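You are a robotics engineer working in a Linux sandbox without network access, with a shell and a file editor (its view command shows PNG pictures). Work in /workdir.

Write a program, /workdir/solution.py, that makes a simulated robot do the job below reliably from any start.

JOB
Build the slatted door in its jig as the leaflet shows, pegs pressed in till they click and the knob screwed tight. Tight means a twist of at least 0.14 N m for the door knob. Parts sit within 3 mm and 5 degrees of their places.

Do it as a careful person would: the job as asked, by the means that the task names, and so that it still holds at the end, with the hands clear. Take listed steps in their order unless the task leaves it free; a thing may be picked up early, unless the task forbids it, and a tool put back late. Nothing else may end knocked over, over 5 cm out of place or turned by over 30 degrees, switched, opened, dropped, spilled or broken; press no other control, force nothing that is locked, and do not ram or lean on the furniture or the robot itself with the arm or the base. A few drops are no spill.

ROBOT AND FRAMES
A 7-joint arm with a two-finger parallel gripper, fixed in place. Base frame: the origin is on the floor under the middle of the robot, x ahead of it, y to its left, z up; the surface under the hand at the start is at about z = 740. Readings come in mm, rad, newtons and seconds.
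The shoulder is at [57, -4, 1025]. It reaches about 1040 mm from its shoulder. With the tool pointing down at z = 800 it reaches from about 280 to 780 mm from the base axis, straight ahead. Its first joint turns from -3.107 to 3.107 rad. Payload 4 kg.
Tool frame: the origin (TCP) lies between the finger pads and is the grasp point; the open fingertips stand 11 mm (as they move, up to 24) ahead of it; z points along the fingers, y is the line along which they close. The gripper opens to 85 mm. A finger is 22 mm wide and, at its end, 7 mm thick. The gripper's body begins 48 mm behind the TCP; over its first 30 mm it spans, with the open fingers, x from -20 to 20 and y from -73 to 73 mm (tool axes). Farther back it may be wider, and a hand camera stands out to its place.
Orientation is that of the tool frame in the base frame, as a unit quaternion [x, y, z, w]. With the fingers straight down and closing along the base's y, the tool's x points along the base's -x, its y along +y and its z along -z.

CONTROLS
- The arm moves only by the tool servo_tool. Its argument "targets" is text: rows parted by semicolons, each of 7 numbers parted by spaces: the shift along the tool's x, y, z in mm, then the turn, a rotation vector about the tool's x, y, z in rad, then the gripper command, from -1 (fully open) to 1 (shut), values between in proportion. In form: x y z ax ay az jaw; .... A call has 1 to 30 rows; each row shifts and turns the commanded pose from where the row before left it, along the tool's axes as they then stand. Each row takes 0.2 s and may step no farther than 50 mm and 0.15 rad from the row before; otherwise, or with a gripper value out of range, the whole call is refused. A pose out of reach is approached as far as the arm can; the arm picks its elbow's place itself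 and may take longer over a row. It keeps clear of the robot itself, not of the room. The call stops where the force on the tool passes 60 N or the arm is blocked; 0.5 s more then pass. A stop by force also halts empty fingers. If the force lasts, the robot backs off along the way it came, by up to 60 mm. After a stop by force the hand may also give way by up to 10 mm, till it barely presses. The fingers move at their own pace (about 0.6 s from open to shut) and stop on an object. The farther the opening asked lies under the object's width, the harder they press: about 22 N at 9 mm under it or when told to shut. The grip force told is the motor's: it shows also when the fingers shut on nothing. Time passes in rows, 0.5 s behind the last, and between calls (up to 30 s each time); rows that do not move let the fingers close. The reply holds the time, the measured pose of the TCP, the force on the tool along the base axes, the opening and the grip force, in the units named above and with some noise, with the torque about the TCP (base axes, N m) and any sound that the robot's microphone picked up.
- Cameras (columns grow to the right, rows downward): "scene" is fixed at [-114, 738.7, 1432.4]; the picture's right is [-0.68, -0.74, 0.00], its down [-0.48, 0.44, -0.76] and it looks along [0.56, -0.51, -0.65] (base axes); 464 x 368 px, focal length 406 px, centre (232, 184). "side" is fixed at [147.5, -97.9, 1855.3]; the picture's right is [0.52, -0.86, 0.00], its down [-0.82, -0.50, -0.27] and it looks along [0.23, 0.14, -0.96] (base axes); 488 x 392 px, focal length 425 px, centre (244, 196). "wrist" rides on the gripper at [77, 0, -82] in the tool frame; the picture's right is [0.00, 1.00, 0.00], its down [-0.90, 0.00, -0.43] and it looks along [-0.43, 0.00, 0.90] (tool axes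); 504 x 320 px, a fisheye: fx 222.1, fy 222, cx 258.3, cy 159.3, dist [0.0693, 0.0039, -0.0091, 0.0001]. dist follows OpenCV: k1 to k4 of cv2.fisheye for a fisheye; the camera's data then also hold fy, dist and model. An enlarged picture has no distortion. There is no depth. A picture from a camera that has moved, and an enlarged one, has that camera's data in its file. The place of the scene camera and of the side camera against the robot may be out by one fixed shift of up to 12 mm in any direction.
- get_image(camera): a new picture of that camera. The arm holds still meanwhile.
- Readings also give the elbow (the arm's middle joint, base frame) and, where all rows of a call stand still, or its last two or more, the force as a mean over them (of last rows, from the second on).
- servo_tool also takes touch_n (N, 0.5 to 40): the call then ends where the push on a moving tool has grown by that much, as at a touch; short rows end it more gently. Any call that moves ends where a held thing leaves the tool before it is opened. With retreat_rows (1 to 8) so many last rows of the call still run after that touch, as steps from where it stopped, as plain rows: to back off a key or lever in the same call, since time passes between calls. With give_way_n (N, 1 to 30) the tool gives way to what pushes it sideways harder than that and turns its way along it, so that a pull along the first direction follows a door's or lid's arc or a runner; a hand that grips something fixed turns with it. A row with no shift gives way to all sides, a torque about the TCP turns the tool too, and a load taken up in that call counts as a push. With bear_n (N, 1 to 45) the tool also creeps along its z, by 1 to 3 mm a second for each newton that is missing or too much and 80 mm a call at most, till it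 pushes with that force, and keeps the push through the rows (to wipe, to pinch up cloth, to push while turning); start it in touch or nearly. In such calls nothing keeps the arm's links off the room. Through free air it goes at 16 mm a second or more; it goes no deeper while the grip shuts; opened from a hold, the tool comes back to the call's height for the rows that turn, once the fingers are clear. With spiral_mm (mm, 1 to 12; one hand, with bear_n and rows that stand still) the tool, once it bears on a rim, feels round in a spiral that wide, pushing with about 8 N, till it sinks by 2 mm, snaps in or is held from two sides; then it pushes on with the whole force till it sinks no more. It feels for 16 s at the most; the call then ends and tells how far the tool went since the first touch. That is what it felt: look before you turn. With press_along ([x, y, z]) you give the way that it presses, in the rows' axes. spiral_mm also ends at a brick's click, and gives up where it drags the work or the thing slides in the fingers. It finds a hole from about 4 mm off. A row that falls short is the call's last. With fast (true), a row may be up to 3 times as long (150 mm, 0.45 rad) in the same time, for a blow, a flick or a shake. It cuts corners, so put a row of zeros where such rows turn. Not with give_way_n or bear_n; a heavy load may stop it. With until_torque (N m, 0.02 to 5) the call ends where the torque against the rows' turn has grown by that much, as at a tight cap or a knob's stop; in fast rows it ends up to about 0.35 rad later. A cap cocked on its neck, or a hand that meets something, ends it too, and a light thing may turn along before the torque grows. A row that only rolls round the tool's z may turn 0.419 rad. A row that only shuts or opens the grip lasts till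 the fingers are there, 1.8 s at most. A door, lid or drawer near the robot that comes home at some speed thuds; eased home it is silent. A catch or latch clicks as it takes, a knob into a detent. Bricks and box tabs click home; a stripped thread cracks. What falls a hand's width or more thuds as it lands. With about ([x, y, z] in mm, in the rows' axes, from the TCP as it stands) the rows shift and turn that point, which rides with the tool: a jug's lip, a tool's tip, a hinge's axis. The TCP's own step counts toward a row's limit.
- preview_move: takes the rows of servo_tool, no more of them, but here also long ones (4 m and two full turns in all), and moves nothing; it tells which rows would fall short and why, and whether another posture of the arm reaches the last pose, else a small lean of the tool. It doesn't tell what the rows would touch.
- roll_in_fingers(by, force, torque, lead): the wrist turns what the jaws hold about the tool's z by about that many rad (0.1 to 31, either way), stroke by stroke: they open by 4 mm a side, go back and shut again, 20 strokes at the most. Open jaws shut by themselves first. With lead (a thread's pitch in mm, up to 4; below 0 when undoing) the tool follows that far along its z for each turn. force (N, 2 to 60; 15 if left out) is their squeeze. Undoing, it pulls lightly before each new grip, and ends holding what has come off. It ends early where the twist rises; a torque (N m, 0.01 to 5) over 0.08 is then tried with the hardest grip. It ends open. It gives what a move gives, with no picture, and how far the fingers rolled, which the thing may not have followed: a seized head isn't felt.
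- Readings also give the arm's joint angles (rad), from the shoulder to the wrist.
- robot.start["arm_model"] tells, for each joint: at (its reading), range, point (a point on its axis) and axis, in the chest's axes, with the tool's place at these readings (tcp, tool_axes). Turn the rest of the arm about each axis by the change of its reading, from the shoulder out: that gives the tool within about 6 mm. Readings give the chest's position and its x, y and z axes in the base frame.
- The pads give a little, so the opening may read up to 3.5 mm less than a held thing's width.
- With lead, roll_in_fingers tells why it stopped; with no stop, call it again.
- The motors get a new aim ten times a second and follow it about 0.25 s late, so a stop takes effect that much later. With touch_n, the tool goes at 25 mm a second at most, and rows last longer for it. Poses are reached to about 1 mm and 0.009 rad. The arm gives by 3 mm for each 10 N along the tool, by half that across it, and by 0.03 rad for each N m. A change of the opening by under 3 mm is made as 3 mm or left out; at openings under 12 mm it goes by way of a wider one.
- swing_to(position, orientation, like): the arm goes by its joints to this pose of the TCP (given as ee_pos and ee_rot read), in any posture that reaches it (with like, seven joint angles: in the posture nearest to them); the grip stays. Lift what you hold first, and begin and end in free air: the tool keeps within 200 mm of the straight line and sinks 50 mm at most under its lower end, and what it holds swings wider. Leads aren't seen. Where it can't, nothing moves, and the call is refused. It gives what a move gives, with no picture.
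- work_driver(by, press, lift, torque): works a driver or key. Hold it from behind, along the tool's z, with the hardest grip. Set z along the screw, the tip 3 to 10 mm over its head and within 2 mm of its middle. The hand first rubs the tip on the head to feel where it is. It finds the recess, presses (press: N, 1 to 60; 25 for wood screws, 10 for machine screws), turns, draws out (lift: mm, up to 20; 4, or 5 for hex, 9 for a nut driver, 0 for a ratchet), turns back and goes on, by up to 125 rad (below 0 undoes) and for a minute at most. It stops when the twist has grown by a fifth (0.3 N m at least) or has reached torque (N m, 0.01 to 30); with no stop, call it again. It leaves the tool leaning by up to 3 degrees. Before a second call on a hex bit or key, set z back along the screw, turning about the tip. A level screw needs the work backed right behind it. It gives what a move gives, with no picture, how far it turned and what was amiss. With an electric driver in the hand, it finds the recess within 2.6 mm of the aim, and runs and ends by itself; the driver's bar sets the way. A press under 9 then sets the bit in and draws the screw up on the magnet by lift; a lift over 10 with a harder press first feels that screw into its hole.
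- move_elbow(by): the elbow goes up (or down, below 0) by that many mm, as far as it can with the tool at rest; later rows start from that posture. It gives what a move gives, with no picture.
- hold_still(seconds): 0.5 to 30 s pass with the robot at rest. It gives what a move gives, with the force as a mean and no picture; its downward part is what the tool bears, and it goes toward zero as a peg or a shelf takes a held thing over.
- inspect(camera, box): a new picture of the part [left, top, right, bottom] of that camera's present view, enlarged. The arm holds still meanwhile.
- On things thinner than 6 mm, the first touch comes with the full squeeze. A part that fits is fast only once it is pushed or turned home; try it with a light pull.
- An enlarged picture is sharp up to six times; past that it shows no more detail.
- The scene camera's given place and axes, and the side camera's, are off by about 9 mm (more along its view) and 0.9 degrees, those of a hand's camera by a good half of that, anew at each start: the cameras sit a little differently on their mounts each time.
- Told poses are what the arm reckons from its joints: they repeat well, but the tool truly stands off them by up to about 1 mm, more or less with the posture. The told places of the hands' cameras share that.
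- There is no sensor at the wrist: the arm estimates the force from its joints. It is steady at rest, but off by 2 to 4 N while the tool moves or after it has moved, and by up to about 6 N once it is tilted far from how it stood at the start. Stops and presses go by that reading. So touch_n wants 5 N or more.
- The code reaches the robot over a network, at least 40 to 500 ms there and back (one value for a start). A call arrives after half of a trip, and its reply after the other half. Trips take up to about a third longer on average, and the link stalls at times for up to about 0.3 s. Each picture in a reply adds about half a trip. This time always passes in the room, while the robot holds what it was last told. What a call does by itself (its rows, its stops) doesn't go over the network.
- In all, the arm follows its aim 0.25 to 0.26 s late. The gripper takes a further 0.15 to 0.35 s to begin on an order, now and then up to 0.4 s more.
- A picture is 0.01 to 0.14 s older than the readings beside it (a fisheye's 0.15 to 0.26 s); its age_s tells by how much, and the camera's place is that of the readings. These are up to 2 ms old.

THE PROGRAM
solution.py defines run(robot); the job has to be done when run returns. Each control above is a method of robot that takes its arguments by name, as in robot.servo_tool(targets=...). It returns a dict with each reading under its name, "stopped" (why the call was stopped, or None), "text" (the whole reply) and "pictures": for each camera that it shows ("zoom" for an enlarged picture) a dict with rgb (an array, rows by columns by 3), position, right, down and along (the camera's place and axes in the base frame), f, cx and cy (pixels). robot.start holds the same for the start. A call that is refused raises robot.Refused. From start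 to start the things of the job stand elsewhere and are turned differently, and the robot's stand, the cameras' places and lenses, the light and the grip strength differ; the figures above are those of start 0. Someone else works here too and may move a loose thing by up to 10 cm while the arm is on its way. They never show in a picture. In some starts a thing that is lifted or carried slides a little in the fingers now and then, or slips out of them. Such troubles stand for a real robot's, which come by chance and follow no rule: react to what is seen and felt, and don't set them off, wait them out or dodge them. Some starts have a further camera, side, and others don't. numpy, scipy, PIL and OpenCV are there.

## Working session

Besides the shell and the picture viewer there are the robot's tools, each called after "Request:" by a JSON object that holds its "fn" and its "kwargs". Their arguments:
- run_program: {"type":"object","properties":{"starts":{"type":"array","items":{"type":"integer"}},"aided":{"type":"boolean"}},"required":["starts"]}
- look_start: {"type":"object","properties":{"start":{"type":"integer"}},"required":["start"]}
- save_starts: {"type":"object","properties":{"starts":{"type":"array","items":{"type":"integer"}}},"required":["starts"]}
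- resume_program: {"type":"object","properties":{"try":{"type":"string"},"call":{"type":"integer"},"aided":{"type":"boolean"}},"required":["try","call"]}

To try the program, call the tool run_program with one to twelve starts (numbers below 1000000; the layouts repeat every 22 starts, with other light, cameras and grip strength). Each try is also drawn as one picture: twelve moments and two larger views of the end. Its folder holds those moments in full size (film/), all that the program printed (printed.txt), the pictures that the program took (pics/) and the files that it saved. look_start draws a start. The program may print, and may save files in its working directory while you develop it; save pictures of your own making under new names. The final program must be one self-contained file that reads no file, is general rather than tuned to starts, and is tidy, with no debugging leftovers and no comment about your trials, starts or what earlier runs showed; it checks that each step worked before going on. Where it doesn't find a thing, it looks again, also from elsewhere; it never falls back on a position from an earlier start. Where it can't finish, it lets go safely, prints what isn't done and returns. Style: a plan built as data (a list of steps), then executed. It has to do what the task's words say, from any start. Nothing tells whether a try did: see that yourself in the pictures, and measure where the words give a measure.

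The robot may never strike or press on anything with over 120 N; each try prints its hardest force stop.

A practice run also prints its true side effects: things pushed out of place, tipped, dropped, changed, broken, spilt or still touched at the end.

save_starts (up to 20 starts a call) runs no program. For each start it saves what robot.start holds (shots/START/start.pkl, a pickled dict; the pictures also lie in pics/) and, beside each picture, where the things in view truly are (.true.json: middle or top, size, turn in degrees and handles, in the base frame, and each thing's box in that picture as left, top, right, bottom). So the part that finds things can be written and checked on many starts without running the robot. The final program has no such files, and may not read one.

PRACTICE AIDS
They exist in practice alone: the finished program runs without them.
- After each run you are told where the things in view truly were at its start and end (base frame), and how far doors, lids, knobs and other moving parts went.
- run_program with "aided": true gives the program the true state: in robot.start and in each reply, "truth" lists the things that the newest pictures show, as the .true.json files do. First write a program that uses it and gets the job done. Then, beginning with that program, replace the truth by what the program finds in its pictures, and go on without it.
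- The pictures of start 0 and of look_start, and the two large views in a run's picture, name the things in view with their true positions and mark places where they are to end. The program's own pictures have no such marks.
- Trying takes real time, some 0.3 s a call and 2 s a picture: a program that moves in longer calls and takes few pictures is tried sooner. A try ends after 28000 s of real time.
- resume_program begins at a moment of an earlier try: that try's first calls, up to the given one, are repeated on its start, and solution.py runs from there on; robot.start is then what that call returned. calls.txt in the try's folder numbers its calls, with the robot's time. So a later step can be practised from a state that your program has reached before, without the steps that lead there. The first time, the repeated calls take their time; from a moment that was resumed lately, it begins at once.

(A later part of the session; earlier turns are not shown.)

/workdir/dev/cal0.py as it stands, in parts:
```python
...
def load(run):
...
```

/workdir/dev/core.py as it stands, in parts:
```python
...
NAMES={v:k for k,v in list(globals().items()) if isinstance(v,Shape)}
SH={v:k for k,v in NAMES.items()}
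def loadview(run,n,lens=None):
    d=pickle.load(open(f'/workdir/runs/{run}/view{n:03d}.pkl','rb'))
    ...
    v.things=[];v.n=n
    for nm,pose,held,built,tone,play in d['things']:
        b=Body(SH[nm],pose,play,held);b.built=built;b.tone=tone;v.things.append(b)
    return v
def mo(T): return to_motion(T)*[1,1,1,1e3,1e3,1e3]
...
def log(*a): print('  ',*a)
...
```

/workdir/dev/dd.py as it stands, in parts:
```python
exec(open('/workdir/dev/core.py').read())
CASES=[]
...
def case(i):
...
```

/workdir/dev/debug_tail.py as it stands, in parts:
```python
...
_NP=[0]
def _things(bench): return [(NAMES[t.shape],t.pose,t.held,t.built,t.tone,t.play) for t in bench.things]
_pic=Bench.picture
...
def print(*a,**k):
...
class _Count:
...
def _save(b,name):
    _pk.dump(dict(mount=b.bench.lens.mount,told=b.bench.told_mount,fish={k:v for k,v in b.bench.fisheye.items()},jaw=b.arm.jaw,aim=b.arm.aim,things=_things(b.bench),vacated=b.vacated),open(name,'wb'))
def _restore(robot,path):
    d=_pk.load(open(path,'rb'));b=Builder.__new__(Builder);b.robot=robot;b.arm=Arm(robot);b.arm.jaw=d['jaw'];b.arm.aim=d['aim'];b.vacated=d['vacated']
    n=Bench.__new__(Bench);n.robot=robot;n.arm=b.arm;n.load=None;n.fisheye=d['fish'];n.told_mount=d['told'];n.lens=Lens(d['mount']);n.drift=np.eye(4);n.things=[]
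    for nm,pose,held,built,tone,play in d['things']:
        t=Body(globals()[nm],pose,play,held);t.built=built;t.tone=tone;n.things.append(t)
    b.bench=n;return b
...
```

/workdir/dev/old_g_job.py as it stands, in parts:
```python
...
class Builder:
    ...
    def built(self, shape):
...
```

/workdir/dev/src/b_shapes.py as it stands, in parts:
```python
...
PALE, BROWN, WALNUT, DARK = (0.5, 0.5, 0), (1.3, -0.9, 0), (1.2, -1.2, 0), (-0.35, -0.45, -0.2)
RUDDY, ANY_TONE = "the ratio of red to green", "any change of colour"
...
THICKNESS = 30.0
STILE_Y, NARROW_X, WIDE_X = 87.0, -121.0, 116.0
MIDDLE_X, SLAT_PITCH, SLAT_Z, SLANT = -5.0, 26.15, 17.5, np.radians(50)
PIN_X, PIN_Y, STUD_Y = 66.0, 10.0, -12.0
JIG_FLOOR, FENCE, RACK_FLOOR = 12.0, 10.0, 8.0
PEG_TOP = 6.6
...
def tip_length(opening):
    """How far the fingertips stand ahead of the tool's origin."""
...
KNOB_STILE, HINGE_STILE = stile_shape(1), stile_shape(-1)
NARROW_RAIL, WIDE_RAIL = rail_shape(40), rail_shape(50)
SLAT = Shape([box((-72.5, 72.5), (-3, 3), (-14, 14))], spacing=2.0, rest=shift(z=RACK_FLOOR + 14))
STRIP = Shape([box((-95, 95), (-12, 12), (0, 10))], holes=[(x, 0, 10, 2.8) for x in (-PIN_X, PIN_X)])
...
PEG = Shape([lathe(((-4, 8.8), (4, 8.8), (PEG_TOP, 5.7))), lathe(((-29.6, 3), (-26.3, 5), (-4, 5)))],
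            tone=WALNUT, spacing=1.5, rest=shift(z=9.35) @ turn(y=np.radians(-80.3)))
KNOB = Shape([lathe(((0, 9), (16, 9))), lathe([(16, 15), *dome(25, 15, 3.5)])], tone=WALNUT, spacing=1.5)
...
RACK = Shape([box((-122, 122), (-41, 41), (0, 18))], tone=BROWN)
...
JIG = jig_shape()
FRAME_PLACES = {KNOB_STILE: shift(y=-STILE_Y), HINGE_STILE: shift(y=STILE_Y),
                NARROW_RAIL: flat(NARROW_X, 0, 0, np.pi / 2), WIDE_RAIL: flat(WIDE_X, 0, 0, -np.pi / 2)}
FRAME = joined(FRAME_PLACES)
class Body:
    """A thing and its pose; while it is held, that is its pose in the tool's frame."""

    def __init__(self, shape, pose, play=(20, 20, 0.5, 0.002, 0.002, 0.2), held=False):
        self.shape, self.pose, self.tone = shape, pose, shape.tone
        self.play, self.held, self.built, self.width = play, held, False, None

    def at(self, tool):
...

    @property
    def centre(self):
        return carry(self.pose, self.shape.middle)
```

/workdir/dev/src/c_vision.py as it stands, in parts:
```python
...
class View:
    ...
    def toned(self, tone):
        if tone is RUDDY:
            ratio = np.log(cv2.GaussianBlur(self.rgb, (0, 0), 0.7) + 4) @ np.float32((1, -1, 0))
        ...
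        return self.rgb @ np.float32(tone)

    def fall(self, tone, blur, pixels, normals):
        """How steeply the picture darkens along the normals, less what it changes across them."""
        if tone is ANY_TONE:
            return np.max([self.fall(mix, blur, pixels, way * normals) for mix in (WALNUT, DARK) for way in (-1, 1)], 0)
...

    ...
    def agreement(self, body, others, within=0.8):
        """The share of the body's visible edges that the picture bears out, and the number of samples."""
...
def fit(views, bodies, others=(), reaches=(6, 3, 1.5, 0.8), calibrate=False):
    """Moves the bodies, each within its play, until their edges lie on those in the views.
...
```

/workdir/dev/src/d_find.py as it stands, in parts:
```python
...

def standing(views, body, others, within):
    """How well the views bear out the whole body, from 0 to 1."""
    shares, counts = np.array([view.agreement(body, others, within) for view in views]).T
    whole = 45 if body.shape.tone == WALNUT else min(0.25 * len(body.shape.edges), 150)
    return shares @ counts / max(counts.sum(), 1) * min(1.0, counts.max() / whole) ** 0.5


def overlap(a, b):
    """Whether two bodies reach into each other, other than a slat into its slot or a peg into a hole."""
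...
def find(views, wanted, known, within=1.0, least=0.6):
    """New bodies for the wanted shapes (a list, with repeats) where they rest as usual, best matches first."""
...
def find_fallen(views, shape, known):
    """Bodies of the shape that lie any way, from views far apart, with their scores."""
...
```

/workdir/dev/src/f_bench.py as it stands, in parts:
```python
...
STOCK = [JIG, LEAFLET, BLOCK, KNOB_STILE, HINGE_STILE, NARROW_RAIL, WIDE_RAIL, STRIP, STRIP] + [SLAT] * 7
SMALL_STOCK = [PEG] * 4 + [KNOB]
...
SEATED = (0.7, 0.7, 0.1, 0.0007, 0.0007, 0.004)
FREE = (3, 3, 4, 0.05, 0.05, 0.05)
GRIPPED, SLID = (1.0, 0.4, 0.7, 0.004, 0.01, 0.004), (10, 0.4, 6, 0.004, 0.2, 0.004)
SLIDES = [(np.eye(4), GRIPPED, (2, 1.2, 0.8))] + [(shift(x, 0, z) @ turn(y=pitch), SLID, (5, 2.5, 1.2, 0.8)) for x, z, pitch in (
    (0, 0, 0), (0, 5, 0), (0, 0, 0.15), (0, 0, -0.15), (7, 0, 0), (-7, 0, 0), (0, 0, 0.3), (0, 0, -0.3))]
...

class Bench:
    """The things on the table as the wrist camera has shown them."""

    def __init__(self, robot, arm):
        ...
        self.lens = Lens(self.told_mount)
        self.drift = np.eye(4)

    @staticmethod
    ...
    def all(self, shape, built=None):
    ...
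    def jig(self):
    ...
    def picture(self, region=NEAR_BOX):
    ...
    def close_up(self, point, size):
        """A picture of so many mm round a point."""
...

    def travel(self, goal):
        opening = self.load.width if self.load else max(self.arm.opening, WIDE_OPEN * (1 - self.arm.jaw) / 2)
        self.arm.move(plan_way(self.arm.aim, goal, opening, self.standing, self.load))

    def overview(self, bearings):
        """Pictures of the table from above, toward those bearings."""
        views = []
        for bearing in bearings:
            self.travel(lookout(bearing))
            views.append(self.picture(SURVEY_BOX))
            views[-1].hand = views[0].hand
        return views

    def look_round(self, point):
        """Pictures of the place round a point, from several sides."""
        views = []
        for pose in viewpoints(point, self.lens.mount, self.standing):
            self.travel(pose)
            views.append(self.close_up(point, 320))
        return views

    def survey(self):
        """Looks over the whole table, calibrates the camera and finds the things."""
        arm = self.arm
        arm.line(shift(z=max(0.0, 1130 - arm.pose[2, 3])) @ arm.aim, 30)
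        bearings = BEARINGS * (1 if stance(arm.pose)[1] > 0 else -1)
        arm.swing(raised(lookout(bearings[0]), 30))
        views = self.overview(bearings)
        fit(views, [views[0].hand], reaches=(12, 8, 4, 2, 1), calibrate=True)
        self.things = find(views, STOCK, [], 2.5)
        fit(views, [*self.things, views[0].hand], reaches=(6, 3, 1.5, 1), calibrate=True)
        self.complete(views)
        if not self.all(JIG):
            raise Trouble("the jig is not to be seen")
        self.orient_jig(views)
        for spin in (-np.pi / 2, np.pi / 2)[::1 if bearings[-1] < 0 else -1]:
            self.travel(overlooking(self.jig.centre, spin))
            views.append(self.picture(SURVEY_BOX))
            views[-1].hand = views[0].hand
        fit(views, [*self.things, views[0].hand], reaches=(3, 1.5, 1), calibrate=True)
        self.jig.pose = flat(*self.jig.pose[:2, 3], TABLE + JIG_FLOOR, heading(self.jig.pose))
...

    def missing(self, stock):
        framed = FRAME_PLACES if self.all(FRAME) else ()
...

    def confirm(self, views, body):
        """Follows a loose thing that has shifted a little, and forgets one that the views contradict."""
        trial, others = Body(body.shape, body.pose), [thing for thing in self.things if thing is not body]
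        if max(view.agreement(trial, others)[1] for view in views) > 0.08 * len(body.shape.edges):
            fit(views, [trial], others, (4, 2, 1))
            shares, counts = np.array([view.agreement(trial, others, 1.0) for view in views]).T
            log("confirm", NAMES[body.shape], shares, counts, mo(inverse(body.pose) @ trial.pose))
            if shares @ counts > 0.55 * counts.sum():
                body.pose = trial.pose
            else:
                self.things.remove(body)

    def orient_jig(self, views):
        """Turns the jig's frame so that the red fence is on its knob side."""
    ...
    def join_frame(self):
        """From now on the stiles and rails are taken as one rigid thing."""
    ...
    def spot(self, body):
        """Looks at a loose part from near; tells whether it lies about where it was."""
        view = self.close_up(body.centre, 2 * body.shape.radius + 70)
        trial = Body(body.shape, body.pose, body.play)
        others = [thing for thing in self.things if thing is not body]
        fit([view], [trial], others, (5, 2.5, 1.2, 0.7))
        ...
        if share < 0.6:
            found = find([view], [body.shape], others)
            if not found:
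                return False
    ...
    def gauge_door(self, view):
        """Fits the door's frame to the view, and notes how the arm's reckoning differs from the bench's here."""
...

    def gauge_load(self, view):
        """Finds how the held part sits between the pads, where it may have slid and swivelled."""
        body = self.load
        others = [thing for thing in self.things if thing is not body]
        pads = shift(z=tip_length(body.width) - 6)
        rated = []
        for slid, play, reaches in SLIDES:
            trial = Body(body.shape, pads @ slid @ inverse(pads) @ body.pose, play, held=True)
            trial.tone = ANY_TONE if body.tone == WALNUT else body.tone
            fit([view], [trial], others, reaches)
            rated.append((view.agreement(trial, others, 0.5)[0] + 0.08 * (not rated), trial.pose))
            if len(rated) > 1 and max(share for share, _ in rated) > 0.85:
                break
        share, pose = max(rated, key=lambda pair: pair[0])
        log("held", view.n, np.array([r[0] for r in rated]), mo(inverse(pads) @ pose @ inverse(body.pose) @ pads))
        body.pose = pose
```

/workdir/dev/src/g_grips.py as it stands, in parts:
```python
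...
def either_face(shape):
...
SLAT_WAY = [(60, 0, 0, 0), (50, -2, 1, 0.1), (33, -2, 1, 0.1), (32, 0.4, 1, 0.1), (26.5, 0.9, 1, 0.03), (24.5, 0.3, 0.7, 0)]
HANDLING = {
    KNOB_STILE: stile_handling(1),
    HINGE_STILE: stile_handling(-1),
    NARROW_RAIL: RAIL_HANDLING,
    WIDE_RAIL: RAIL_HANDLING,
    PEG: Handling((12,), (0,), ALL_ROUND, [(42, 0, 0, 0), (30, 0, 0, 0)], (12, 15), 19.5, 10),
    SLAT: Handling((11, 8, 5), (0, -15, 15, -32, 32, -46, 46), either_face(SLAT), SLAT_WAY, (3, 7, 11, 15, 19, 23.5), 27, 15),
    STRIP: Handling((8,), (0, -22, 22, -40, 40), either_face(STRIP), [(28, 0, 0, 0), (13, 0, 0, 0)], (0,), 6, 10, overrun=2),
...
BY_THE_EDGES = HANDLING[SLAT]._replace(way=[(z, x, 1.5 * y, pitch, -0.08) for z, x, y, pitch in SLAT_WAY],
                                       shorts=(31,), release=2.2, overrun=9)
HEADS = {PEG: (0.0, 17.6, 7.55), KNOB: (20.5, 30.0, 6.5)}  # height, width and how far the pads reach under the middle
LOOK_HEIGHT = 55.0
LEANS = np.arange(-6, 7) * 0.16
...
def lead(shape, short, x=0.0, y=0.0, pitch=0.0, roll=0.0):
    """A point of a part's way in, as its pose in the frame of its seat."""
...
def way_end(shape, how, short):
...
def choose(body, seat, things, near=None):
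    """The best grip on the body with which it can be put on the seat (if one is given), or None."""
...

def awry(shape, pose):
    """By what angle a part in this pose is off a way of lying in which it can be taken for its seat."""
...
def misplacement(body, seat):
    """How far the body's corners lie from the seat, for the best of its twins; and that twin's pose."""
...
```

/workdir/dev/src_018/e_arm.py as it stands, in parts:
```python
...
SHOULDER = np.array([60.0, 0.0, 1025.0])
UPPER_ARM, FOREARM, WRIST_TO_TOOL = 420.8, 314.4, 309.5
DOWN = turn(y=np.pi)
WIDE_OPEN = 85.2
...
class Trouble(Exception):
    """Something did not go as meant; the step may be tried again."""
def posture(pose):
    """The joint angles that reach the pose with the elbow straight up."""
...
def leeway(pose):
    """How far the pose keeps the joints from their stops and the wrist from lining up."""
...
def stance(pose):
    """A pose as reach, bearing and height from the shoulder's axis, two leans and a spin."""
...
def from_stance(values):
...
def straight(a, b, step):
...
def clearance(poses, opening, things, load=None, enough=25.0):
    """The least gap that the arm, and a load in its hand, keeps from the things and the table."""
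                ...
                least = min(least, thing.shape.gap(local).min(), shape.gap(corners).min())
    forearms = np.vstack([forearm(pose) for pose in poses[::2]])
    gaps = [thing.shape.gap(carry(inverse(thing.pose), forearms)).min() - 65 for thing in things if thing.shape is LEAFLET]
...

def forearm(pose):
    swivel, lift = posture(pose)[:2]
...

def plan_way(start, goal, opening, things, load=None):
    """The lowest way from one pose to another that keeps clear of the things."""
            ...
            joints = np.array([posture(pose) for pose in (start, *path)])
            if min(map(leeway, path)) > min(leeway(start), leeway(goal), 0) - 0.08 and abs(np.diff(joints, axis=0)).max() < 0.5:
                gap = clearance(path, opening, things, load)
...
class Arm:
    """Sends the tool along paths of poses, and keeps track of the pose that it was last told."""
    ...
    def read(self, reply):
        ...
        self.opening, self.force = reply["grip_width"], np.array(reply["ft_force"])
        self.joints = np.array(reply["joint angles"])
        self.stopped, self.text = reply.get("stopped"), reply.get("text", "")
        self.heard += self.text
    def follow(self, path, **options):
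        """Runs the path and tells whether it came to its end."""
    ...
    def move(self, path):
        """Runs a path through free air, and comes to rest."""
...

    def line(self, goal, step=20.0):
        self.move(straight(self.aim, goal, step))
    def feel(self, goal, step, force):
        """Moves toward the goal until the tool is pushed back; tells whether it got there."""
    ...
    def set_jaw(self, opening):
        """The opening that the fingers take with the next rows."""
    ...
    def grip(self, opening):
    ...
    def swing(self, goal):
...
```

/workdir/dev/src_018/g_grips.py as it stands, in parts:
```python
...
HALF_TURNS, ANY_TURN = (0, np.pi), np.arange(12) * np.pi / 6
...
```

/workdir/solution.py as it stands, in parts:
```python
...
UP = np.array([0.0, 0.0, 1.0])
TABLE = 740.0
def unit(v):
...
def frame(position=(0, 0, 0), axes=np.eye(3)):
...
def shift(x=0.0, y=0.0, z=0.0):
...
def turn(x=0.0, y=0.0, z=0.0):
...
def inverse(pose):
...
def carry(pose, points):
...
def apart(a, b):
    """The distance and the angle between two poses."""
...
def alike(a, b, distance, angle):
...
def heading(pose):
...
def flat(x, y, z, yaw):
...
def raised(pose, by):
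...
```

```bash
cd /workdir; python3 - <<'E'
p='/workdir/dev/src/b_shapes.py';s=open(p).read()
s=s.replace("self.play, self.held, self.built, self.width = play, held, False, None","self.play, self.held, self.built, self.fallen, self.width = play, held, False, False, None")
open(p,'w').write(s)

p='/workdir/dev/src/e_arm.py';s=open(p).read()
old=s[s.index("def forearm(pose):"):s.index("def plan_way(")]
s=s.replace(old,'''def elbow_for(pose):
    swivel, lift = posture(pose)[:2]
    return SHOULDER + carry(turn(z=swivel) @ turn(y=lift), UPPER_ARM * UP)


''')
s=s.replace("forearms = np.vstack([forearm(pose) for pose in poses[::2]])","forearms = np.vstack([np.linspace(elbow_for(pose), carry(pose, -WRIST_TO_TOOL * UP), 10) for pose in poses[::2]])")
s=s.replace("abs(np.diff(joints, axis=0)).max() < 0.5:","abs(np.diff(joints, axis=0)).max() < 0.75:")
s=s.replace('''        self.joints = np.array(reply["joint angles"])
''','''        self.joints, self.elbow = np.array(reply["joint angles"]), np.array(reply["elbow"])
''')
s=s.replace('''    def line(self, goal, step=20.0):''','''    def journey(self, path):
        """Runs a long path in legs, after each of which the elbow is put back up."""
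        turned = abs(np.diff([posture(pose)[[0, 6]] for pose in (self.aim, *path)], axis=0)).sum(1).cumsum()
        legs = 1 + int(turned[-1] / 2.4)
        ends = [0, *np.searchsorted(turned, turned[-1] * np.arange(1, legs) / legs), len(path)]
        for first, last in zip(ends, ends[1:]):
            if last > first:
                self.move(path[first:last])
                self.lift_elbow()

    def lift_elbow(self):
        if np.linalg.norm(self.elbow - elbow_for(self.pose)) > 110:
            self.read(self.robot.move_elbow(by=200))
            self.aim = self.pose
            log("elbow", self.joints, posture(self.pose))

    @property
    def wound_up(self):
        """Whether the joints stand quite otherwise than the ways are planned for."""
        return abs(self.joints - posture(self.pose))[[0, 2, 4, 6]].max() > 2.0

    def line(self, goal, step=20.0):''')
open(p,'w').write(s)

p='/workdir/dev/src/f_bench.py';s=open(p).read()
old=s[s.index("SLIDES = ["):s.index("class Bench:")]
s=s.replace(old,'''STRAYED = (20, 20, 0.7, 0.01, 0.01, 0.2)
SLIDES = [shift(x, 0, z) @ turn(y=pitch) for x, z, pitch in (
    (0, 0, 0), (0, 5, 0), (0, 0, 0.15), (0, 0, -0.15), (7, 0, 0), (-7, 0, 0), (0, 0, 0.3), (0, 0, -0.3))]
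SURVEY_BOX, NEAR_BOX = [110, 0, 406, 290], [98, 0, 418, 320]
BEARINGS = np.linspace(1.35, -1.35, 6)
FAR, NEAR = (500, 1100, -0.44), (420, 1020, 0.0)  # the reach, height and lean from which the table is looked over
HAUNTS = [carry(flat(*SHOULDER[:2], TABLE, bearing), (reach, 0, 0))
          for reach, count in ((370, 5), (630, 7)) for bearing in np.linspace(-1.1, 1.1, count)]


def lookout(bearing, reach, height, lean):
    return from_stance([reach, bearing, height, 0, lean, np.pi])


def bearing_of(point):
    return np.arctan2(*(point - SHOULDER)[1::-1])


def overlooking(point, spin):
    """The tool's pose, spun from its usual heading, in which the camera looks straight down on the point."""
    return flat(*point[:2], TABLE + 250, bearing_of(point) + np.pi + spin) @ DOWN @ turn(y=0.44) @ shift(-34, 0, 0)


def viewpoints(point, mount, things):
    """Up to three poses of the tool, far apart, in which the camera looks at the point from above."""
    options, poses = [], []
    for tilt, side, spin in product((0.42, 0.21, 0.63), ANY_TURN, (0, -0.8, 0.8)):
        axes = turn(z=bearing_of(point) + side) @ turn(y=tilt) @ turn(z=spin - side - np.pi / 2) @ turn(x=np.pi)
        pose = frame(point) @ axes @ shift(0, 45, -290) @ inverse(mount)
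        joints = posture(pose)
        if leeway(pose) > 0.1:
            options.append((min(leeway(pose), 0.4) + min(joints[1], 0.4) - 0.15 * abs(joints[6]) - abs(tilt - 0.42), pose))
    for _, pose in sorted(options, key=lambda option: -option[0]):
        wide = all(np.linalg.norm((pose @ mount - other @ mount)[:2, 3]) > 150 for other in poses)
        if wide and len(poses) < 3 and clearance([pose], WIDE_OPEN, things) > 20:
            poses.append(pose)
    return sorted(poses, key=lambda pose: posture(pose)[6])


''')
old=s[s.index("    def travel(self, goal):"):s.index("    def missing(self")]
s=s.replace(old,'''    def travel(self, goal):
        arm = self.arm
        opening = self.load.width if self.load else max(arm.opening, WIDE_OPEN * (1 - arm.jaw) / 2)
        if arm.wound_up:
            log("unwind", arm.joints, posture(arm.pose))
            arm.follow(plan_way(arm.aim, lookout(bearing_of(arm.aim[:3, 3]), 450, 1120, 0), opening, self.standing, self.load))
            arm.swing(lookout(bearing_of(arm.aim[:3, 3]), 450, 1120, 0))
        arm.journey(plan_way(arm.aim, goal, opening, self.standing, self.load))

    def overview(self, poses):
        """Pictures of the table from those poses of the tool."""
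        views = []
        for pose in poses:
            self.travel(pose)
            views.append(self.picture(SURVEY_BOX))
        return views

    def lookouts(self, stand):
        """Poses that overlook the table from one end to the other, beginning on the side where the hand is."""
        return [lookout(bearing, *stand) for bearing in BEARINGS * (1 if self.arm.pose[1, 3] > 0 else -1)]

    def look_round(self, point):
        """Pictures of the place round a point, from several sides."""
        reach = np.clip(np.hypot(*(point - SHOULDER)[:2]), 290, 720)
        point = carry(flat(*SHOULDER[:2], TABLE + 25, bearing_of(point)), (reach, 0, 0))
        views = []
        for pose in viewpoints(point, self.lens.mount, self.standing):
            self.travel(pose)
            views.append(self.close_up(point, 340))
        return views

    def calibrate(self, views, reaches):
        """Fits the camera's place on the tool, together with the fingers and the things."""
        for view in views:
            view.hand = views[0].hand
        fit(views, [*self.things, views[0].hand], reaches=reaches, calibrate=True)

    def survey(self):
        """Looks over the whole table, calibrates the camera and finds the things."""
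        arm, self.things = self.arm, []
        arm.line(shift(z=max(0.0, 1130 - arm.pose[2, 3])) @ arm.aim, 30)
        poses = self.lookouts(FAR)
        arm.swing(raised(poses[0], 30))
        views = self.overview(poses)
        self.calibrate(views, (12, 8, 4, 2, 1))
        self.things = find(views, STOCK, [], 2.5)
        self.calibrate(views, (6, 3, 1.5, 1))
        self.complete(views)
        if self.missing():
            views += self.overview(self.lookouts(NEAR))
            self.complete(views)
        if not self.all(JIG):
            raise Trouble("the jig is not to be seen")
        self.orient_jig(views)
        spins = (-np.pi / 2, np.pi / 2)[::1 if arm.pose[1, 3] < 0 else -1]
        views += self.overview([overlooking(self.jig.centre, spin) for spin in spins])
        self.calibrate(views, (3, 1.5, 1))
        self.complete(views)
        self.jig.pose = flat(*self.jig.pose[:2, 3], TABLE + JIG_FLOOR, heading(self.jig.pose))
        self.jig.built = True
        self.room = ConvexHull(np.vstack([carry(thing.pose, thing.shape.corners)[:, :2] for thing in self.things])).equations

''')
old=s[s.index("    def missing(self"):s.index("    def confirm(")]
s=s.replace(old,'''    def missing(self, stock=STOCK + SMALL_STOCK):
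        framed = FRAME_PLACES if self.all(FRAME) else ()
        return [shape for shape in dict.fromkeys(stock) if shape not in framed
                for _ in range(stock.count(shape) - len(self.all(shape)))]

    def complete(self, views, least=0.6):
        """Adds the things that are still missing, where the views show them at rest."""
        for stock in (STOCK, SMALL_STOCK):
            self.things += find(views, self.missing(stock), self.things, least=least)
        slats = self.all(SLAT, built=False)
        if len(slats) == 7 and not self.all(RACK):
            middle = np.mean([slat.centre for slat in slats], axis=0)
            self.things.append(Body(RACK, flat(*middle[:2], TABLE, heading(slats[0].pose) + np.pi / 2)))

    def gather(self, views):
        """Adds the parts that are still missing, however they lie, from views far apart."""
        for shape in self.missing() if len(views) > 1 else ():
            rated = find_fallen(views, shape, self.things) if shape in HANDLING else []
            log("fallen", NAMES[shape], [v.n for v in views], *["%.2f %s up %s" % (r, b.centre, b.pose[2, :3]) for r, b in rated[:2]])
            if rated and rated[0][0] > 0.66:
                body = rated[0][1]
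                if shape is KNOB and body.pose[2, 2] > 0.994:
                    body.pose = frame(body.centre - shape.middle)
                height = carry(body.pose, shape.corners)[:, 2].min() - TABLE
                body.pose = raised(body.pose, -height if abs(height) < 2.5 else 0)
                body.play, body.fallen = STRAYED, True
                self.things.append(body)

    def search(self, shape, point):
        """Looks for a missing part round the point, then over the whole table, and then from near everywhere."""
        self.arm.set_jaw(WIDE_OPEN)
        wanted = len(self.all(shape)) + 1
        for place in (point, None, *sorted(HAUNTS, key=lambda haunt: np.linalg.norm(haunt - point))):
            views = self.overview(self.lookouts(FAR)) if place is None else self.look_round(place)
            if place is not None:
                self.gather(views)
            before = len(self.things)
            for body in [thing for thing in self.things if not thing.built and thing.shape is not RACK]:
                self.confirm(views, body)
            shifted = len(self.things) < before
            self.complete(views, 0.85)
            if place is not None and shifted:
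                self.gather(views)
            log("search", [v.n for v in views], "missing", [NAMES[s] for s in self.missing()])
            if len(self.all(shape)) >= wanted:
                return

    def lose(self, body):
        """Forgets where a part is, and searches for it."""
        point = carry(body.at(self.arm.pose), body.shape.middle)
        self.things.remove(body)
        self.load = None
        self.search(body.shape, point)

''')
old=s[s.index("    def confirm("):s.index("    def orient_jig(")]
s=s.replace(old,'''    def confirm(self, views, body):
        """Follows a loose thing that has shifted a little, and forgets one that the views contradict."""
        trial, others = body.double(), [thing for thing in self.things if thing is not body]
        if sum(view.agreement(trial, others)[1] > 0.6 * fully_seen(body.shape) for view in views) > 1:
            fit(views, [trial], others, (4, 2, 1))
            shares, counts = np.array([view.agreement(trial, others, 1.0) for view in views]).T
            log("confirm", NAMES[body.shape], shares, counts, mo(inverse(body.pose) @ trial.pose))
            if shares @ counts > 0.55 * counts.sum():
                body.pose = trial.pose
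            else:
                self.things.remove(body)

''')
s=s.replace("        trial = Body(body.shape, body.pose, body.play)\n","        trial = body.double()\n")
s=s.replace('''            found = find([view], [body.shape], others)
''','''            found = [] if body.fallen else find([view], [body.shape], others, least=0.8)
''')
s=s.replace("        self.drift = np.eye(4)\n","        self.drift, self.room = np.eye(4), None\n")
old=s[s.index("    def gauge_load("):]
s=s.replace(old,'''    def gauge_load(self, view):
        """Finds how the held part sits between the pads; that it has slid or swivelled has to show clearly."""
        body = self.load
        others = [thing for thing in self.things if thing is not body]
        pads = shift(z=tip_length(body.width) - 6)

        def tried(slid, play, reaches):
            trial = Body(body.shape, pads @ slid @ inverse(pads) @ body.pose, play, held=True)
            trial.tone = ANY_TONE if body.shape in HEADS else body.tone
            fit([view], [trial], others, reaches)
            return view.agreement(trial, others, 0.5)[0], trial.pose

        share, pose = tried(np.eye(4), GRIPPED, (2, 1.2, 0.8))
        shares, best = [share], max(share + 0.08, 0.6 if body.shape in HEADS else 0.8)
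        for slid in SLIDES:
            share, other = tried(slid, SLID, (5, 2.5, 1.2, 0.8)) if best < 0.9 else (0.0, None)
            shares.append(share)
            if share > best:
                best, pose = share, other
        log("held", view.n, np.array([x for x in shares if x]), mo(inverse(pads) @ pose @ inverse(body.pose) @ pads))
        body.pose = pose


''')
open(p,'w').write(s)

p='/workdir/dev/src/b_shapes.py';s=open(p).read()
s=s.replace('''    @property
    def centre(self):''','''    def double(self):
        """A like body, to try a fit on."""
        other = Body(self.shape, self.pose, self.play)
        other.tone = self.tone
        return other

    @property
    def centre(self):''')
open(p,'w').write(s)
p='/workdir/dev/src/d_find.py';s=open(p).read()
s=s.replace('''def standing(views''','''def fully_seen(shape):
    """About how many samples a picture of the whole shape has at the least."""
    return 45 if shape.tone == WALNUT else min(0.25 * len(shape.edges), 150)


def standing(views''').replace('''    whole = 45 if body.shape.tone == WALNUT else min(0.25 * len(body.shape.edges), 150)
''','').replace("counts.max() / whole)","counts.max() / fully_seen(body.shape))")
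open(p,'w').write(s)

p='/workdir/dev/src/g_grips.py';s=open(p).read()
s=s.replace("(0, -15, 15, -32, 32, -46, 46), either_face(SLAT), SLAT_WAY, (3,","(0, -15, 15, -32, 32, -46, 46, -60, 60), either_face(SLAT), SLAT_WAY,\n                   (3,")
s=s.replace('''def awry(shape''','''def shove_for(body, things, room):
    """The first and last pose of the shut fingers that push a part to where it can be gripped, or None."""
    others, corners = [thing for thing in things if thing is not body], carry(body.pose, body.shape.corners)
    angles = ANY_TURN if body.shape in HEADS else heading(body.pose) + np.array(HALF_TURNS)
    for distance, angle in product((30, 60, 100, 150), angles):
        way = np.array([np.cos(angle), np.sin(angle), 0])
        stages = [Body(body.shape, frame(by * way) @ body.pose) for by in np.linspace(0, distance, 6)[1:]]
        on_table = (room[:, :2] @ stages[-1].centre[:2] + room[:, 2] < -15).all()
        if not on_table or any(overlap(stage, thing) for stage in stages for thing in others):
            continue
        rear = corners[corners @ way < (corners @ way).min() + 8]
        point = np.r_[rear.mean(0)[:2], rear[:, 2].min() + 1.8 + tip_length(0)]
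        for spin in np.arange(4) * np.pi / 2:
            line = [flat(*point + by * way, angle + spin) @ DOWN for by in np.linspace(-21, distance - 9, 8)]
            poses = [raised(line[0], by) for by in (15, 30, LOOK_HEIGHT)] + line + [raised(line[-1], LOOK_HEIGHT)]
            if min(map(leeway, poses)) > 0 and clearance(poses, 0, others, enough=5) > 0.5:
                if choose(stages[-1], None, others):
                    return line[0], line[-1]
                break
    return None


def awry(shape''')
open(p,'w').write(s)
E
cat > dev/src/h_job.py <<'E'
# ---------------------------------------------------------------- the job

NUDGES = [(0, 0), (0, 0), (1, 0.7), (-1, -0.7)]
ATTEMPTS = 8
TOLERANCE = 3.0
KNOB_TORQUE, THREAD_PITCH = 0.2, 1.0


class Builder:
    """Carries out the steps of the plan."""

    def __init__(self, robot):
        self.robot, self.arm = robot, Arm(robot)
        self.bench = Bench(robot, self.arm)
        self.vacated, self.choice = [], None

    def seat(self, step):
        return self.bench.all(step.base, built=True)[0].pose @ step.place

    # -- taking a part

    def fetch(self, step):
        """Takes a part for the step; one that lies awkwardly is first pushed clear, or turned round on a free spot."""
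        bench, seat = self.bench, self.seat(step)
        for _ in range(ATTEMPTS):
            if not bench.all(step.shape, built=False):
                bench.search(step.shape, self.arm.pose[:3, 3])
            loose = sorted(bench.all(step.shape, built=False), key=lambda body: np.hypot(*body.centre[:2]))
            if not any(self.take_one([body for body in loose if body.fallen == fallen], seat) for fallen in (True, False)):
                raise Trouble("no such part can be reached" if loose else "no such part is to be seen")
            if bench.load:
                return

    def take_one(self, bodies, seat):
        """Takes one of the bodies for the seat or else brings one into a better position; tells whether it could."""
        bench = self.bench
        for target, body in product((seat, None), bodies):
            choice = choose(body, target, bench.standing)
            if choice:
                self.grasp(body, target, choice)
                self.arm.line(frame(LOOK_HEIGHT * self.choice.away) @ self.arm.aim, 12)
                if target is None:
                    self.restage(seat)
                return True
        for body in bodies:
            ends = shove_for(body, bench.standing, bench.room)
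            if ends:
                self.shove(body, *ends)
                return True
        return False

    def grasp(self, body, seat, choice):
        """Looks at the part from above its grip, goes down and closes the fingers on it."""
        bench, arm = self.bench, self.arm
        arm.set_jaw(max(60, choice.width + 20))
        for _ in range(3):
            hover = frame(LOOK_HEIGHT * choice.away) @ choice.tool
            bench.travel(hover)
            if not bench.spot(body):
                bench.lose(body)
                raise Trouble("the part was not where it had been")
            choice = choose(body, seat, bench.standing, choice.tool)
            if choice is None:
                raise Trouble("the part has shifted out of reach")
            if alike(frame(LOOK_HEIGHT * choice.away) @ choice.tool, hover, 20, 0.2):
                break
        log("choice %.1f" % choice.merit, np.array([choice.width, choice.spare, choice.short]), "stance", stance(choice.tool), "q", posture(choice.tool))
        tool = bench.drift @ choice.tool
        above = frame((HANDLING[body.shape].bites[0] + 12) * choice.away) @ tool
        arm.set_jaw(choice.width + 2 * choice.spare)
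        arm.move(straight(arm.aim, above, 14) + [above] * 2)
        if not arm.feel(tool, 5, 10) and apart(arm.pose, tool)[0] > 2.5:
            raise Trouble("the fingers met something")
        arm.grip(0)
        log("gripped", arm.opening, "err", mo(inverse(tool) @ arm.pose), arm.force)
        if not (holds(arm.opening, choice.width) if seat is not None else arm.opening > 3):
            raise Trouble("the fingers did not close on the part")
        if body.shape in FRAME_PLACES and not body.fallen:
            self.vacated += list(carry(body.pose, [(x, 0, 0) for x in (-70, 0, 70)]))
        body.pose = inverse(choice.tool) @ body.pose @ choice.twin
        body.held, body.width = True, choice.width if holds(arm.opening, choice.width) else arm.opening
        bench.load, self.choice = body, choice

    def shove(self, body, first, last):
        """Pushes a part along with the shut fingers, and looks where it has gone."""
        bench, arm = self.bench, self.arm
        log("shove", first[:3, 3], last[:3, 3])
        arm.set_jaw(0)
        bench.travel(raised(first, LOOK_HEIGHT))
        arm.line(raised(first, 25), 12)
        if arm.feel(first, 5, 8) or apart(arm.pose, first)[0] < 2.5:
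            arm.feel(frame((last - first)[:3, 3]) @ arm.aim, 5, 10)
            body.pose = frame(np.r_[(arm.pose - first)[:2, 3], 0]) @ body.pose
        arm.line(frame(3 * unit((first - last)[:3, 3]) + 10 * UP) @ arm.aim, 8)
        arm.line(raised(arm.aim, LOOK_HEIGHT), 12)
        bench.lose(body)

    def restage(self, seat):
        """Lays the held part on a spot that the frame's parts have left, as near as may be to lying ready for the seat."""
        bench, body = self.bench, self.bench.load
        options = []
        for lean, roll in product(LEANS, (0,) if body.shape in HEADS else (0, -0.87, 0.87)):
            tilted = turn(y=lean) @ turn(x=roll) @ DOWN
            lying = tilted @ body.pose
            tilted = frame(np.r_[-carry(lying, body.shape.middle)[:2], -carry(lying, body.shape.corners)[:, 2].min()]) @ tilted
            options.append((awry(body.shape, lying) + 0.1 * abs(lean) + 0.1 * abs(roll), tilted))
        for _, tilted in sorted(options, key=lambda option: option[0])[:6]:
            tool = self.free_spot(tilted, seat)
            if tool is not None:
                break
        else:
            raise Trouble("there is no spot to lay the part on")
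        bench.travel(raised(tool, 30))
        self.arm.feel(raised(tool, -1.5), 3, 6)
        self.let_go(-tool[:3, 2] if body.shape not in HEADS else UP, 4)
        bench.lose(body)

    def free_spot(self, tilted, seat):
        """The tool's pose, tilted so, that puts the load where it has most room and can be taken again; or None."""
        bench, body = self.bench, self.bench.load
        options = []
        for point, yaw in product(self.vacated, np.arange(8) * np.pi / 4):
            tool = flat(*point[:2], TABLE, yaw) @ tilted
            trial = Body(body.shape, tool @ body.pose)
            if min(leeway(tool), leeway(raised(tool, LOOK_HEIGHT))) > 0.1 and not any(overlap(trial, b) for b in bench.standing):
                if clearance([raised(tool, 5)], body.width + 8, bench.standing) > 1:
                    room = clearance([raised(tool, 60)], body.width + 14, bench.standing, body, enough=70)
                    options.append((abs(stance(tool)[0] - 450) - 10 * room, trial, tool))
        options.sort(key=lambda option: option[0])
        rated = [(0.0, tool) for _, _, tool in options[:1]]
        for _, trial, tool in options[:24] if options and awry(body.shape, options[0][1].pose) < 0.2 else ():
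            choice = choose(trial, seat, bench.standing)
            log("stage", trial.centre, choice and choice.merit)
            rated.append((choice.merit if choice else 0.0, tool))
            if rated[-1][0] > 9:
                break
        return max(rated, key=lambda pair: pair[0], default=(0.0, None))[1]

    # -- putting it in

    def let_go(self, way_out, release):
        """Opens the fingers and draws them back; the part is taken to stay where it is."""
        bench, arm, body = self.bench, self.arm, self.bench.load
        arm.grip(max(arm.opening, body.width + 2 * release))
        body.pose, body.held, bench.load = inverse(bench.drift) @ arm.pose @ body.pose, False, None
        arm.line(frame(45 * way_out) @ arm.aim, 12)

    def load_view(self):
        body = self.bench.load
        return self.bench.close_up(carry(self.arm.pose, body.centre), 90) if body.shape in HEADS else self.bench.picture()

    def insert(self, step):
        """Leads the held part into its seat, as far as the fingers can go with it."""
        bench, arm, body, how = self.bench, self.arm, self.bench.load, self.choice.how
        for nudge in NUDGES if how else ():
            bench.travel(self.seat(step) @ lead(body.shape, *how.way[0]) @ inverse(body.pose))
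            view = self.load_view()
            bench.gauge_load(view)
            bench.gauge_door(bench.picture() if body.shape in HEADS else view)
            seat, hold = bench.drift @ self.seat(step), inverse(body.pose)
            way = [seat @ shift(*nudge) @ lead(body.shape, *point) @ hold for point in how.way[1:]]
            way.append(seat @ way_end(body.shape, how, self.choice.short - how.overrun) @ hold)
            arm.line(way[0], 8)
            arm.follow([pose for a, b in zip(way, way[1:]) for pose in straight(a, b, 1.8)], touch_n=how.guard)
            log("down", arm.force, mo(inverse(seat) @ arm.pose @ body.pose), arm.stopped and arm.stopped[:60])
            if not holds(arm.opening, body.width):
                raise Trouble("the part slipped out of the fingers")
            bench.gauge_load(self.load_view())
            corners, lying = body.shape.corners, inverse(seat) @ arm.pose @ body.pose
            proud = (carry(lying, corners) - corners)[:, 2].max()
            log("proud %.1f" % proud, "short", self.choice.short)
            if proud < how.caught:
                return
            arm.line(frame((how.way[0][0] - lying[2, 3]) * seat[:3, 2]) @ arm.aim, 8)
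        self.choice = self.choice._replace(how=None)
        self.restage(self.seat(step))
        raise Trouble("the part did not go in as it was held")

    def lying_in(self, step, within):
        """A loose part that lies on the step's seat already, or None."""
        return next((body for body in self.bench.all(step.shape, built=False)
                     if not body.held and misplacement(body, self.seat(step))[0] < within), None)

    def bring_in(self, step, within=TOLERANCE):
        """Gets a part into the step's seat and lets it go, unless one lies there."""
        body = self.lying_in(step, within)
        if body:
            body.pose = misplacement(body, self.seat(step))[1]
            self.arm.set_jaw(WIDE_OPEN)
            self.bench.travel(overlooking(body.centre, 0))
            return body
        if not self.bench.load:
            self.fetch(step)
        body = self.bench.load
        self.insert(step)
        way_out = self.seat(step)[:3, 2]
        if self.choice.how is BY_THE_EDGES:
            way_out = 0.15 * way_out - self.arm.aim[:3, 2]
        self.let_go(way_out, self.choice.how.release)
        return body

    def misfit(self, step, body):
        """Looks at a part that was let go; returns how far it lies off its seat."""
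        bench, seat = self.bench, self.seat(step)
        self.arm.grip(max(self.arm.opening, 40) if body.shape is SLAT else WIDE_OPEN)
        view = bench.picture()
        bench.gauge_door(view)
        others, rated = [thing for thing in bench.things if thing is not body], []
        for pose in (seat, body.pose):
            trial = Body(body.shape, pose, FREE)
            trial.tone = ANY_TONE if body.shape in HEADS else body.tone
            fit([view], [trial], others, (3, 1.5, 0.8))
            rated.append((view.agreement(trial, others)[0], trial.pose))
            log("check", view.n, "%.2f/%d" % view.agreement(trial, others), mo(inverse(seat) @ trial.pose))
        share, pose = max(rated, key=lambda pair: pair[0])
        if share < 0.65:
            return np.inf
        body.pose = pose
        return misplacement(body, seat)[0]

    def press(self, step, offset, force):
        """Pushes the shut fingertips along the way in to a point of the seat; returns how far short of it they stop."""
        bench, arm = self.bench, self.arm
        point, others = carry(self.seat(step), offset), [thing for thing in bench.standing if thing.shape is not step.shape]
        out = self.seat(step)[:3, 2]
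        tools = [frame(point + tip_length(0) * UP, (turn(z=yaw) @ DOWN)[:3, :3]) for yaw in ANY_TURN]
        tool = max(tools, key=lambda tool: min(leeway(tool), 0.5) - 0.2 * apart(tool, arm.aim)[1]
                   + clearance([frame(by * out) @ tool for by in (3, 15, 40)], 0, others, enough=10) / 10)
        arm.set_jaw(0)
        bench.travel(frame(35 * out) @ tool)
        bench.gauge_door(bench.picture())
        tool = bench.drift @ frame(carry(self.seat(step), offset) - point) @ tool
        arm.feel(frame(-(0.3 * force + 3) * out) @ tool, 2.0, force)
        short = (arm.pose - tool)[:3, 3] @ out
        log("press", arm.force, (arm.pose - tool)[:3, 3], arm.stopped and arm.stopped[:40])
        arm.line(raised(arm.aim, 35), 12)
        return short

    def accept(self, step, body, misfit):
        """Counts the part as built if it lies in its seat, and else finds out where it is."""
        log("misfit %.1f" % misfit)
        if misfit > TOLERANCE:
            self.bench.lose(body)
            body = self.lying_in(step, TOLERANCE)
            if not body:
                raise Trouble("the part is not in its place")
            body.pose = misplacement(body, self.seat(step))[1]
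        body.built, body.fallen, body.play = True, False, SEATED

    # -- the kinds of step

    def look(self, step):
        self.bench.survey()

    def lay(self, step):
        body = self.bring_in(step)
        self.accept(step, body, self.misfit(step, body))

    def drive(self, step):
        """Sets a peg in its hole and presses it home."""
        body = self.bring_in(step)
        misfit = self.misfit(step, body)
        if misfit > HANDLING[PEG].caught + 2:
            self.bench.lose(body)
            body = self.lying_in(step, HANDLING[PEG].caught + 2)
            if not body:
                raise Trouble("the peg does not stand in its hole")
        self.arm.heard = ""
        for force in (40, 50):
            short = self.press(step, (0, 0, PEG_TOP), force)
            if "snap" in self.arm.heard:
                break
        body.pose = self.seat(step) @ shift(z=max(short, 0.0))
        if short > 1.5:
            raise Trouble("the peg did not click home")
        self.accept(step, body, self.misfit(step, body))

    def join(self, step):
        self.bench.join_frame()

    def slot(self, step):
        """Puts a slat in its grooves, and pushes it down them if it sticks."""
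        body = self.bring_in(step)
        misfit = self.misfit(step, body)
        offset = (inverse(self.seat(step)) @ body.pose)[:3, 3]
        if TOLERANCE < misfit < HANDLING[SLAT].caught - 4 and np.hypot(*offset[:2]) < 2.5 < offset[2]:
            self.press(step, (0, 0, 16), 8)
            misfit = self.misfit(step, body)
        self.accept(step, body, misfit)

    def pin(self, step):
        """Lays a strip over its pins and presses it down on both."""
        body = self.bring_in(step)
        misfit = self.misfit(step, body)
        if misfit < HANDLING[STRIP].caught + 1:
            for x in (-PIN_X, PIN_X):
                self.press(step, (x, 0, 10), 25)
            misfit = self.misfit(step, body)
        self.accept(step, body, misfit)

    def screw(self, step):
        """Sets the knob on its stud and turns it until it is tight."""
        bench, arm, seat = self.bench, self.arm, self.seat(step)
        body = self.lying_in(step, HANDLING[KNOB].caught)
        if body:
            choice = choose(body, seat, bench.standing)
            if not choice:
                raise Trouble("the knob cannot be gripped on its stud")
            self.grasp(body, seat, choice)
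        else:
            if not bench.load:
                self.fetch(step)
            body = bench.load
            self.insert(step)
        for _ in range(5):
            arm.read(self.robot.roll_in_fingers(by=31, lead=THREAD_PITCH, torque=KNOB_TORQUE))
            arm.aim = arm.pose
            log("roll", mo(inverse(bench.drift @ seat) @ arm.pose @ body.pose), arm.stopped, arm.joints)
            if arm.stopped:
                break
        tight = "torque asked for" in (arm.stopped or "")
        self.let_go(UP, 7)
        misfit = self.misfit(step, body)
        if not tight:
            bench.lose(body)
            raise Trouble("the knob did not come tight")
        self.accept(step, body, misfit)

    # -- carrying on after trouble

    def recover(self):
        """Brings the hand back into free air, and searches for a part that it no longer holds."""
        bench, arm = self.bench, self.arm
        arm.follow([arm.aim] * 2)
        lost = bench.load if bench.load and not holds(arm.opening, bench.load.width) else None
        if lost or not bench.load:
            arm.grip(min(max(arm.opening, lost.width if lost else 0) + 8, WIDE_OPEN))
        if lost:
            lost.pose, lost.held, bench.load = arm.pose @ lost.pose, False, None
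        height = TABLE + 120 - arm.pose[2, 3]
        if height > 1:
            back = frame(-min(height, 20) * arm.aim[:3, 2]) @ arm.aim
            arm.follow(straight(arm.aim, back, 10) + straight(back, raised(back, height), 10))
        arm.lift_elbow()
        if lost:
            bench.lose(lost)

    def carry_out(self, step):
        """Tries a step until it has worked; tells whether it has."""
        for attempt in range(ATTEMPTS):
            try:
                if attempt:
                    self.recover()
                step.action(self, step)
                return True
            except (Trouble, self.robot.Refused) as trouble:
                print(f"{step.name}: {trouble}")
        return False

    def withdraw(self):
        """Puts down what the hand holds, and takes the hand away from the work."""
        bench, arm = self.bench, self.arm
        try:
            if bench.load and holds(arm.opening, bench.load.width):
                bench.travel(raised(self.choice.tool, LOOK_HEIGHT))
                arm.feel(self.choice.tool, 5, 8)
                self.let_go(self.choice.away, 4)
            arm.set_jaw(WIDE_OPEN)
            bench.travel(lookout(0, *NEAR))
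        except (Trouble, self.robot.Refused) as trouble:
            print(f"taking the hand away: {trouble}")


def holds(opening, width):
    return -3.8 < opening - width < 1.5


def slat_place(k):
    return shift(MIDDLE_X + k * SLAT_PITCH, 0, SLAT_Z) @ turn(y=np.pi / 2 - SLANT) @ turn(z=-np.pi / 2)


# Each part goes to a place in the frame of its base; the place's z is the way by which it comes in.
Step = namedtuple("Step", "name action shape base place", defaults=(None, None, None))
PLAN = [
    Step("find the jig and the parts", Builder.look),
    Step("lay the knob stile", Builder.lay, KNOB_STILE, JIG, FRAME_PLACES[KNOB_STILE]),
    Step("lay the hinge stile", Builder.lay, HINGE_STILE, JIG, FRAME_PLACES[HINGE_STILE]),
    Step("lay the narrow rail", Builder.lay, NARROW_RAIL, JIG, FRAME_PLACES[NARROW_RAIL]),
    Step("lay the wide rail", Builder.lay, WIDE_RAIL, JIG, FRAME_PLACES[WIDE_RAIL]),
    *[Step(f"press in peg {n}", Builder.drive, PEG, rail, shift(x, 0, THICKNESS + 4))
      for n, (rail, x) in enumerate(product((NARROW_RAIL, WIDE_RAIL), (-STILE_Y, STILE_Y)), 1)],
    Step("take the frame as one piece", Builder.join),
    *[Step(f"put in slat {k + 4}", Builder.slot, SLAT, FRAME, slat_place(k)) for k in range(-3, 4)],
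    Step("pin on the hinge side's cover strip", Builder.pin, STRIP, FRAME, shift(MIDDLE_X, STILE_Y - PIN_Y, THICKNESS)),
    Step("pin on the knob side's cover strip", Builder.pin, STRIP, FRAME, shift(MIDDLE_X, PIN_Y - STILE_Y, THICKNESS)),
    Step("screw on the knob", Builder.screw, KNOB, FRAME, shift(MIDDLE_X, STUD_Y - STILE_Y, THICKNESS)),
]


def run(robot):
    cv2.setNumThreads(1)
    builder = Builder(robot)
    left = list(PLAN)
    while left and builder.carry_out(left[0]):
        left.pop(0)
    builder.withdraw()
    print("Not done: " + "; ".join(step.name for step in left) if left else "The door is built.")
E
cat > dev/t_run.py <<'E'
_co=Builder.carry_out
def _carry_out(self,step):
    i=PLAN.index(step) if False else [s.name for s in PLAN].index(step.name)
    if i: _save(self,'state%02d.pkl'%i)
    log('STEP',i,step.name,'call',self.robot.n,'t',self.arm.t,'real %.0f'%(_tm.time()-_T0))
    return _co(self,step)
Builder.carry_out=_carry_out
_run=run
def run(robot):
    _run(_Count(robot));log('END real %.0f'%(_tm.time()-_T0))
E
python3 - <<'E'
p='/workdir/dev/debug_tail.py';s=open(p).read()
s=s.replace("t.held,t.built,t.tone,t.play) for t","t.held,t.built,t.tone,t.play) for t")
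s=s.replace("vacated=b.vacated),open","vacated=b.vacated,room=b.bench.room),open").replace("n.drift=np.eye(4);","n.drift=np.eye(4);n.room=d['room'];b.choice=None;")
s=s.replace("t.built=built;t.tone=tone;","t.built=built;t.tone=ANY_TONE if tone==ANY_TONE else tone;")
open(p,'w').write(s)
p='/workdir/dev/core.py';s=open(p).read()
s=s.replace("b.tone=tone;","b.tone=ANY_TONE if tone in (None,ANY_TONE) else tone;")
open(p,'w').write(s)
E
sed -i 's/if tone is RUDDY/if tone == RUDDY/; s/if tone is ANY_TONE/if tone == ANY_TONE/' dev/src/c_vision.py
dev/build.sh dev/debug_tail.py dev/t_run.py; python3 -m pyflakes solution.py 2>/dev/null | head
cat > dev/q10.py <<'E'
exec(open('/workdir/dev/dd.py').read())
F={**pickle.load(open('/workdir/dev/fall0.pkl','rb')),**pickle.load(open('/workdir/dev/fall1.pkl','rb'))}
for i in (4,47):
    r,vs,known=case(i);sh=SH[r['shape']];b=Body(sh,F[i][1]);t=time.time()
    room=ConvexHull(np.vstack([carry(k.pose,k.shape.corners)[:,:2] for k in loadview(r['run'],8).things])).equations
    c=choose(b,None,known+[b]);e=shove_for(b,known+[b],room);print(i,c and c.merit,e and (e[0][:3,3],e[1][:3,3]),time.time()-t)
for p in ((420,300,765),(380,-100,765),(560,120,765),(400,-250,765),(350,0,765),(700,-300,765),(700,300,765),(680,0,765)):
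    print(p,[posture(x)[[1,4,5,6]] for x in viewpoints(np.array(p,float),vs[0].lens.mount,known)])
for i in (0,4,7,12,13,16,21,22,28,35,39,46):
    r,vs,known=case(i);sh=SH[r['shape']];k=known+[Body(SH[n],p) for n,p in F[i][2]]+[Body(sh,F[i][1])]
    print(i,r['shape'],['%s %.2f'%(NAMES[s],max([x for x,_ in find_fallen(vs,s,k)],default=0)) for s in (SLAT,STRIP,PEG,KNOB)],flush=True)
E
python3 dev/q10.py
```

```text
1825 solution.py
4 0.09305853098922245 (array([ 651.59, -271.17,  765.87]), array([ 612.98, -287.71,  765.87])) 1.5313897132873535
47 2.5000000000000004 (array([ 476.24, -125.62,  765.13]), array([ 518.24, -125.5 ,  765.13])) 6.918985605239868
(420, 300, 765) [array([ 0.63,  0.8 ,  1.2 , -2.01]), array([0.45, 0.  , 1.11, 0.  ]), array([ 0.64, -0.8 ,  1.21,  2.01])]
(380, -100, 765) [array([ 0.5 ,  0.56,  1.26, -1.86]), array([ 0.38, -0.28,  1.22,  1.22]), array([ 0.52, -0.68,  1.2 ,  2.24])]
(560, 120, 765) [array([ 0.35,  0.9 ,  0.76, -1.13]), array([0.55, 0.  , 1.18, 0.  ]), array([ 0.36, -0.9 ,  0.76,  1.14])]
(400, -250, 765) [array([ 0.58,  0.77,  1.2 , -2.09]), array([0.35, 0.  , 1.05, 0.01]), array([ 0.59, -0.77,  1.2 ,  2.09])]
(350, 0, 765) [array([ 0.38,  0.41,  1.25, -1.58]), array([ 0.39, -0.41,  1.25,  1.58])]
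(700, -300, 765) [array([ 0.84,  0.43,  1.22, -0.32]), array([ 0.85, -0.43,  1.22,  0.33]), array([ 0.52, -2.22,  0.44,  2.33])]
(700, 300, 765) [array([ 0.84,  0.43,  1.22, -0.32]), array([ 0.85, -0.43,  1.22,  0.33]), array([ 0.52, -2.22,  0.44,  2.33])]
(680, 0, 765) [array([ 0.52,  0.82,  0.78, -0.9 ]), array([0.82, 0.  , 1.42, 0.  ]), array([ 0.53, -0.82,  0.78,  0.91])]
0 PEG ['SLAT 0.54', 'STRIP 0.64', 'PEG 0.67', 'KNOB 0.48']
4 SLAT ['SLAT 0.78', 'STRIP 0.77', 'PEG 0.68', 'KNOB 0.35']
7 HINGE_STILE ['SLAT 0.66', 'STRIP 0.52', 'PEG 0.77', 'KNOB 0.36']
12 KNOB ['SLAT 0.74', 'STRIP 0.76', 'PEG 0.33', 'KNOB 0.68']
13 SLAT ['SLAT 0.69', 'STRIP 0.63', 'PEG 0.29', 'KNOB 0.32']
16 STRIP ['SLAT 0.73', 'STRIP 0.52', 'PEG 0.30', 'KNOB 0.17']
21 PEG ['SLAT 0.65', 'STRIP 0.78', 'PEG 0.57', 'KNOB 0.00']
22 SLAT ['SLAT 0.58', 'STRIP 0.77', 'PEG 0.54', 'KNOB 0.18']
28 SLAT ['SLAT 0.68', 'STRIP 0.68', 'PEG 0.35', 'KNOB 0.02']
35 SLAT ['SLAT 0.72', 'STRIP 0.99', 'PEG 0.71', 'KNOB 0.91']
39 NARROW_RAIL ['SLAT 0.54', 'STRIP 0.61', 'PEG 0.74', 'KNOB 0.41']
46 PEG ['SLAT 0.63', 'STRIP 0.72', 'PEG 0.49', 'KNOB 0.51']
```

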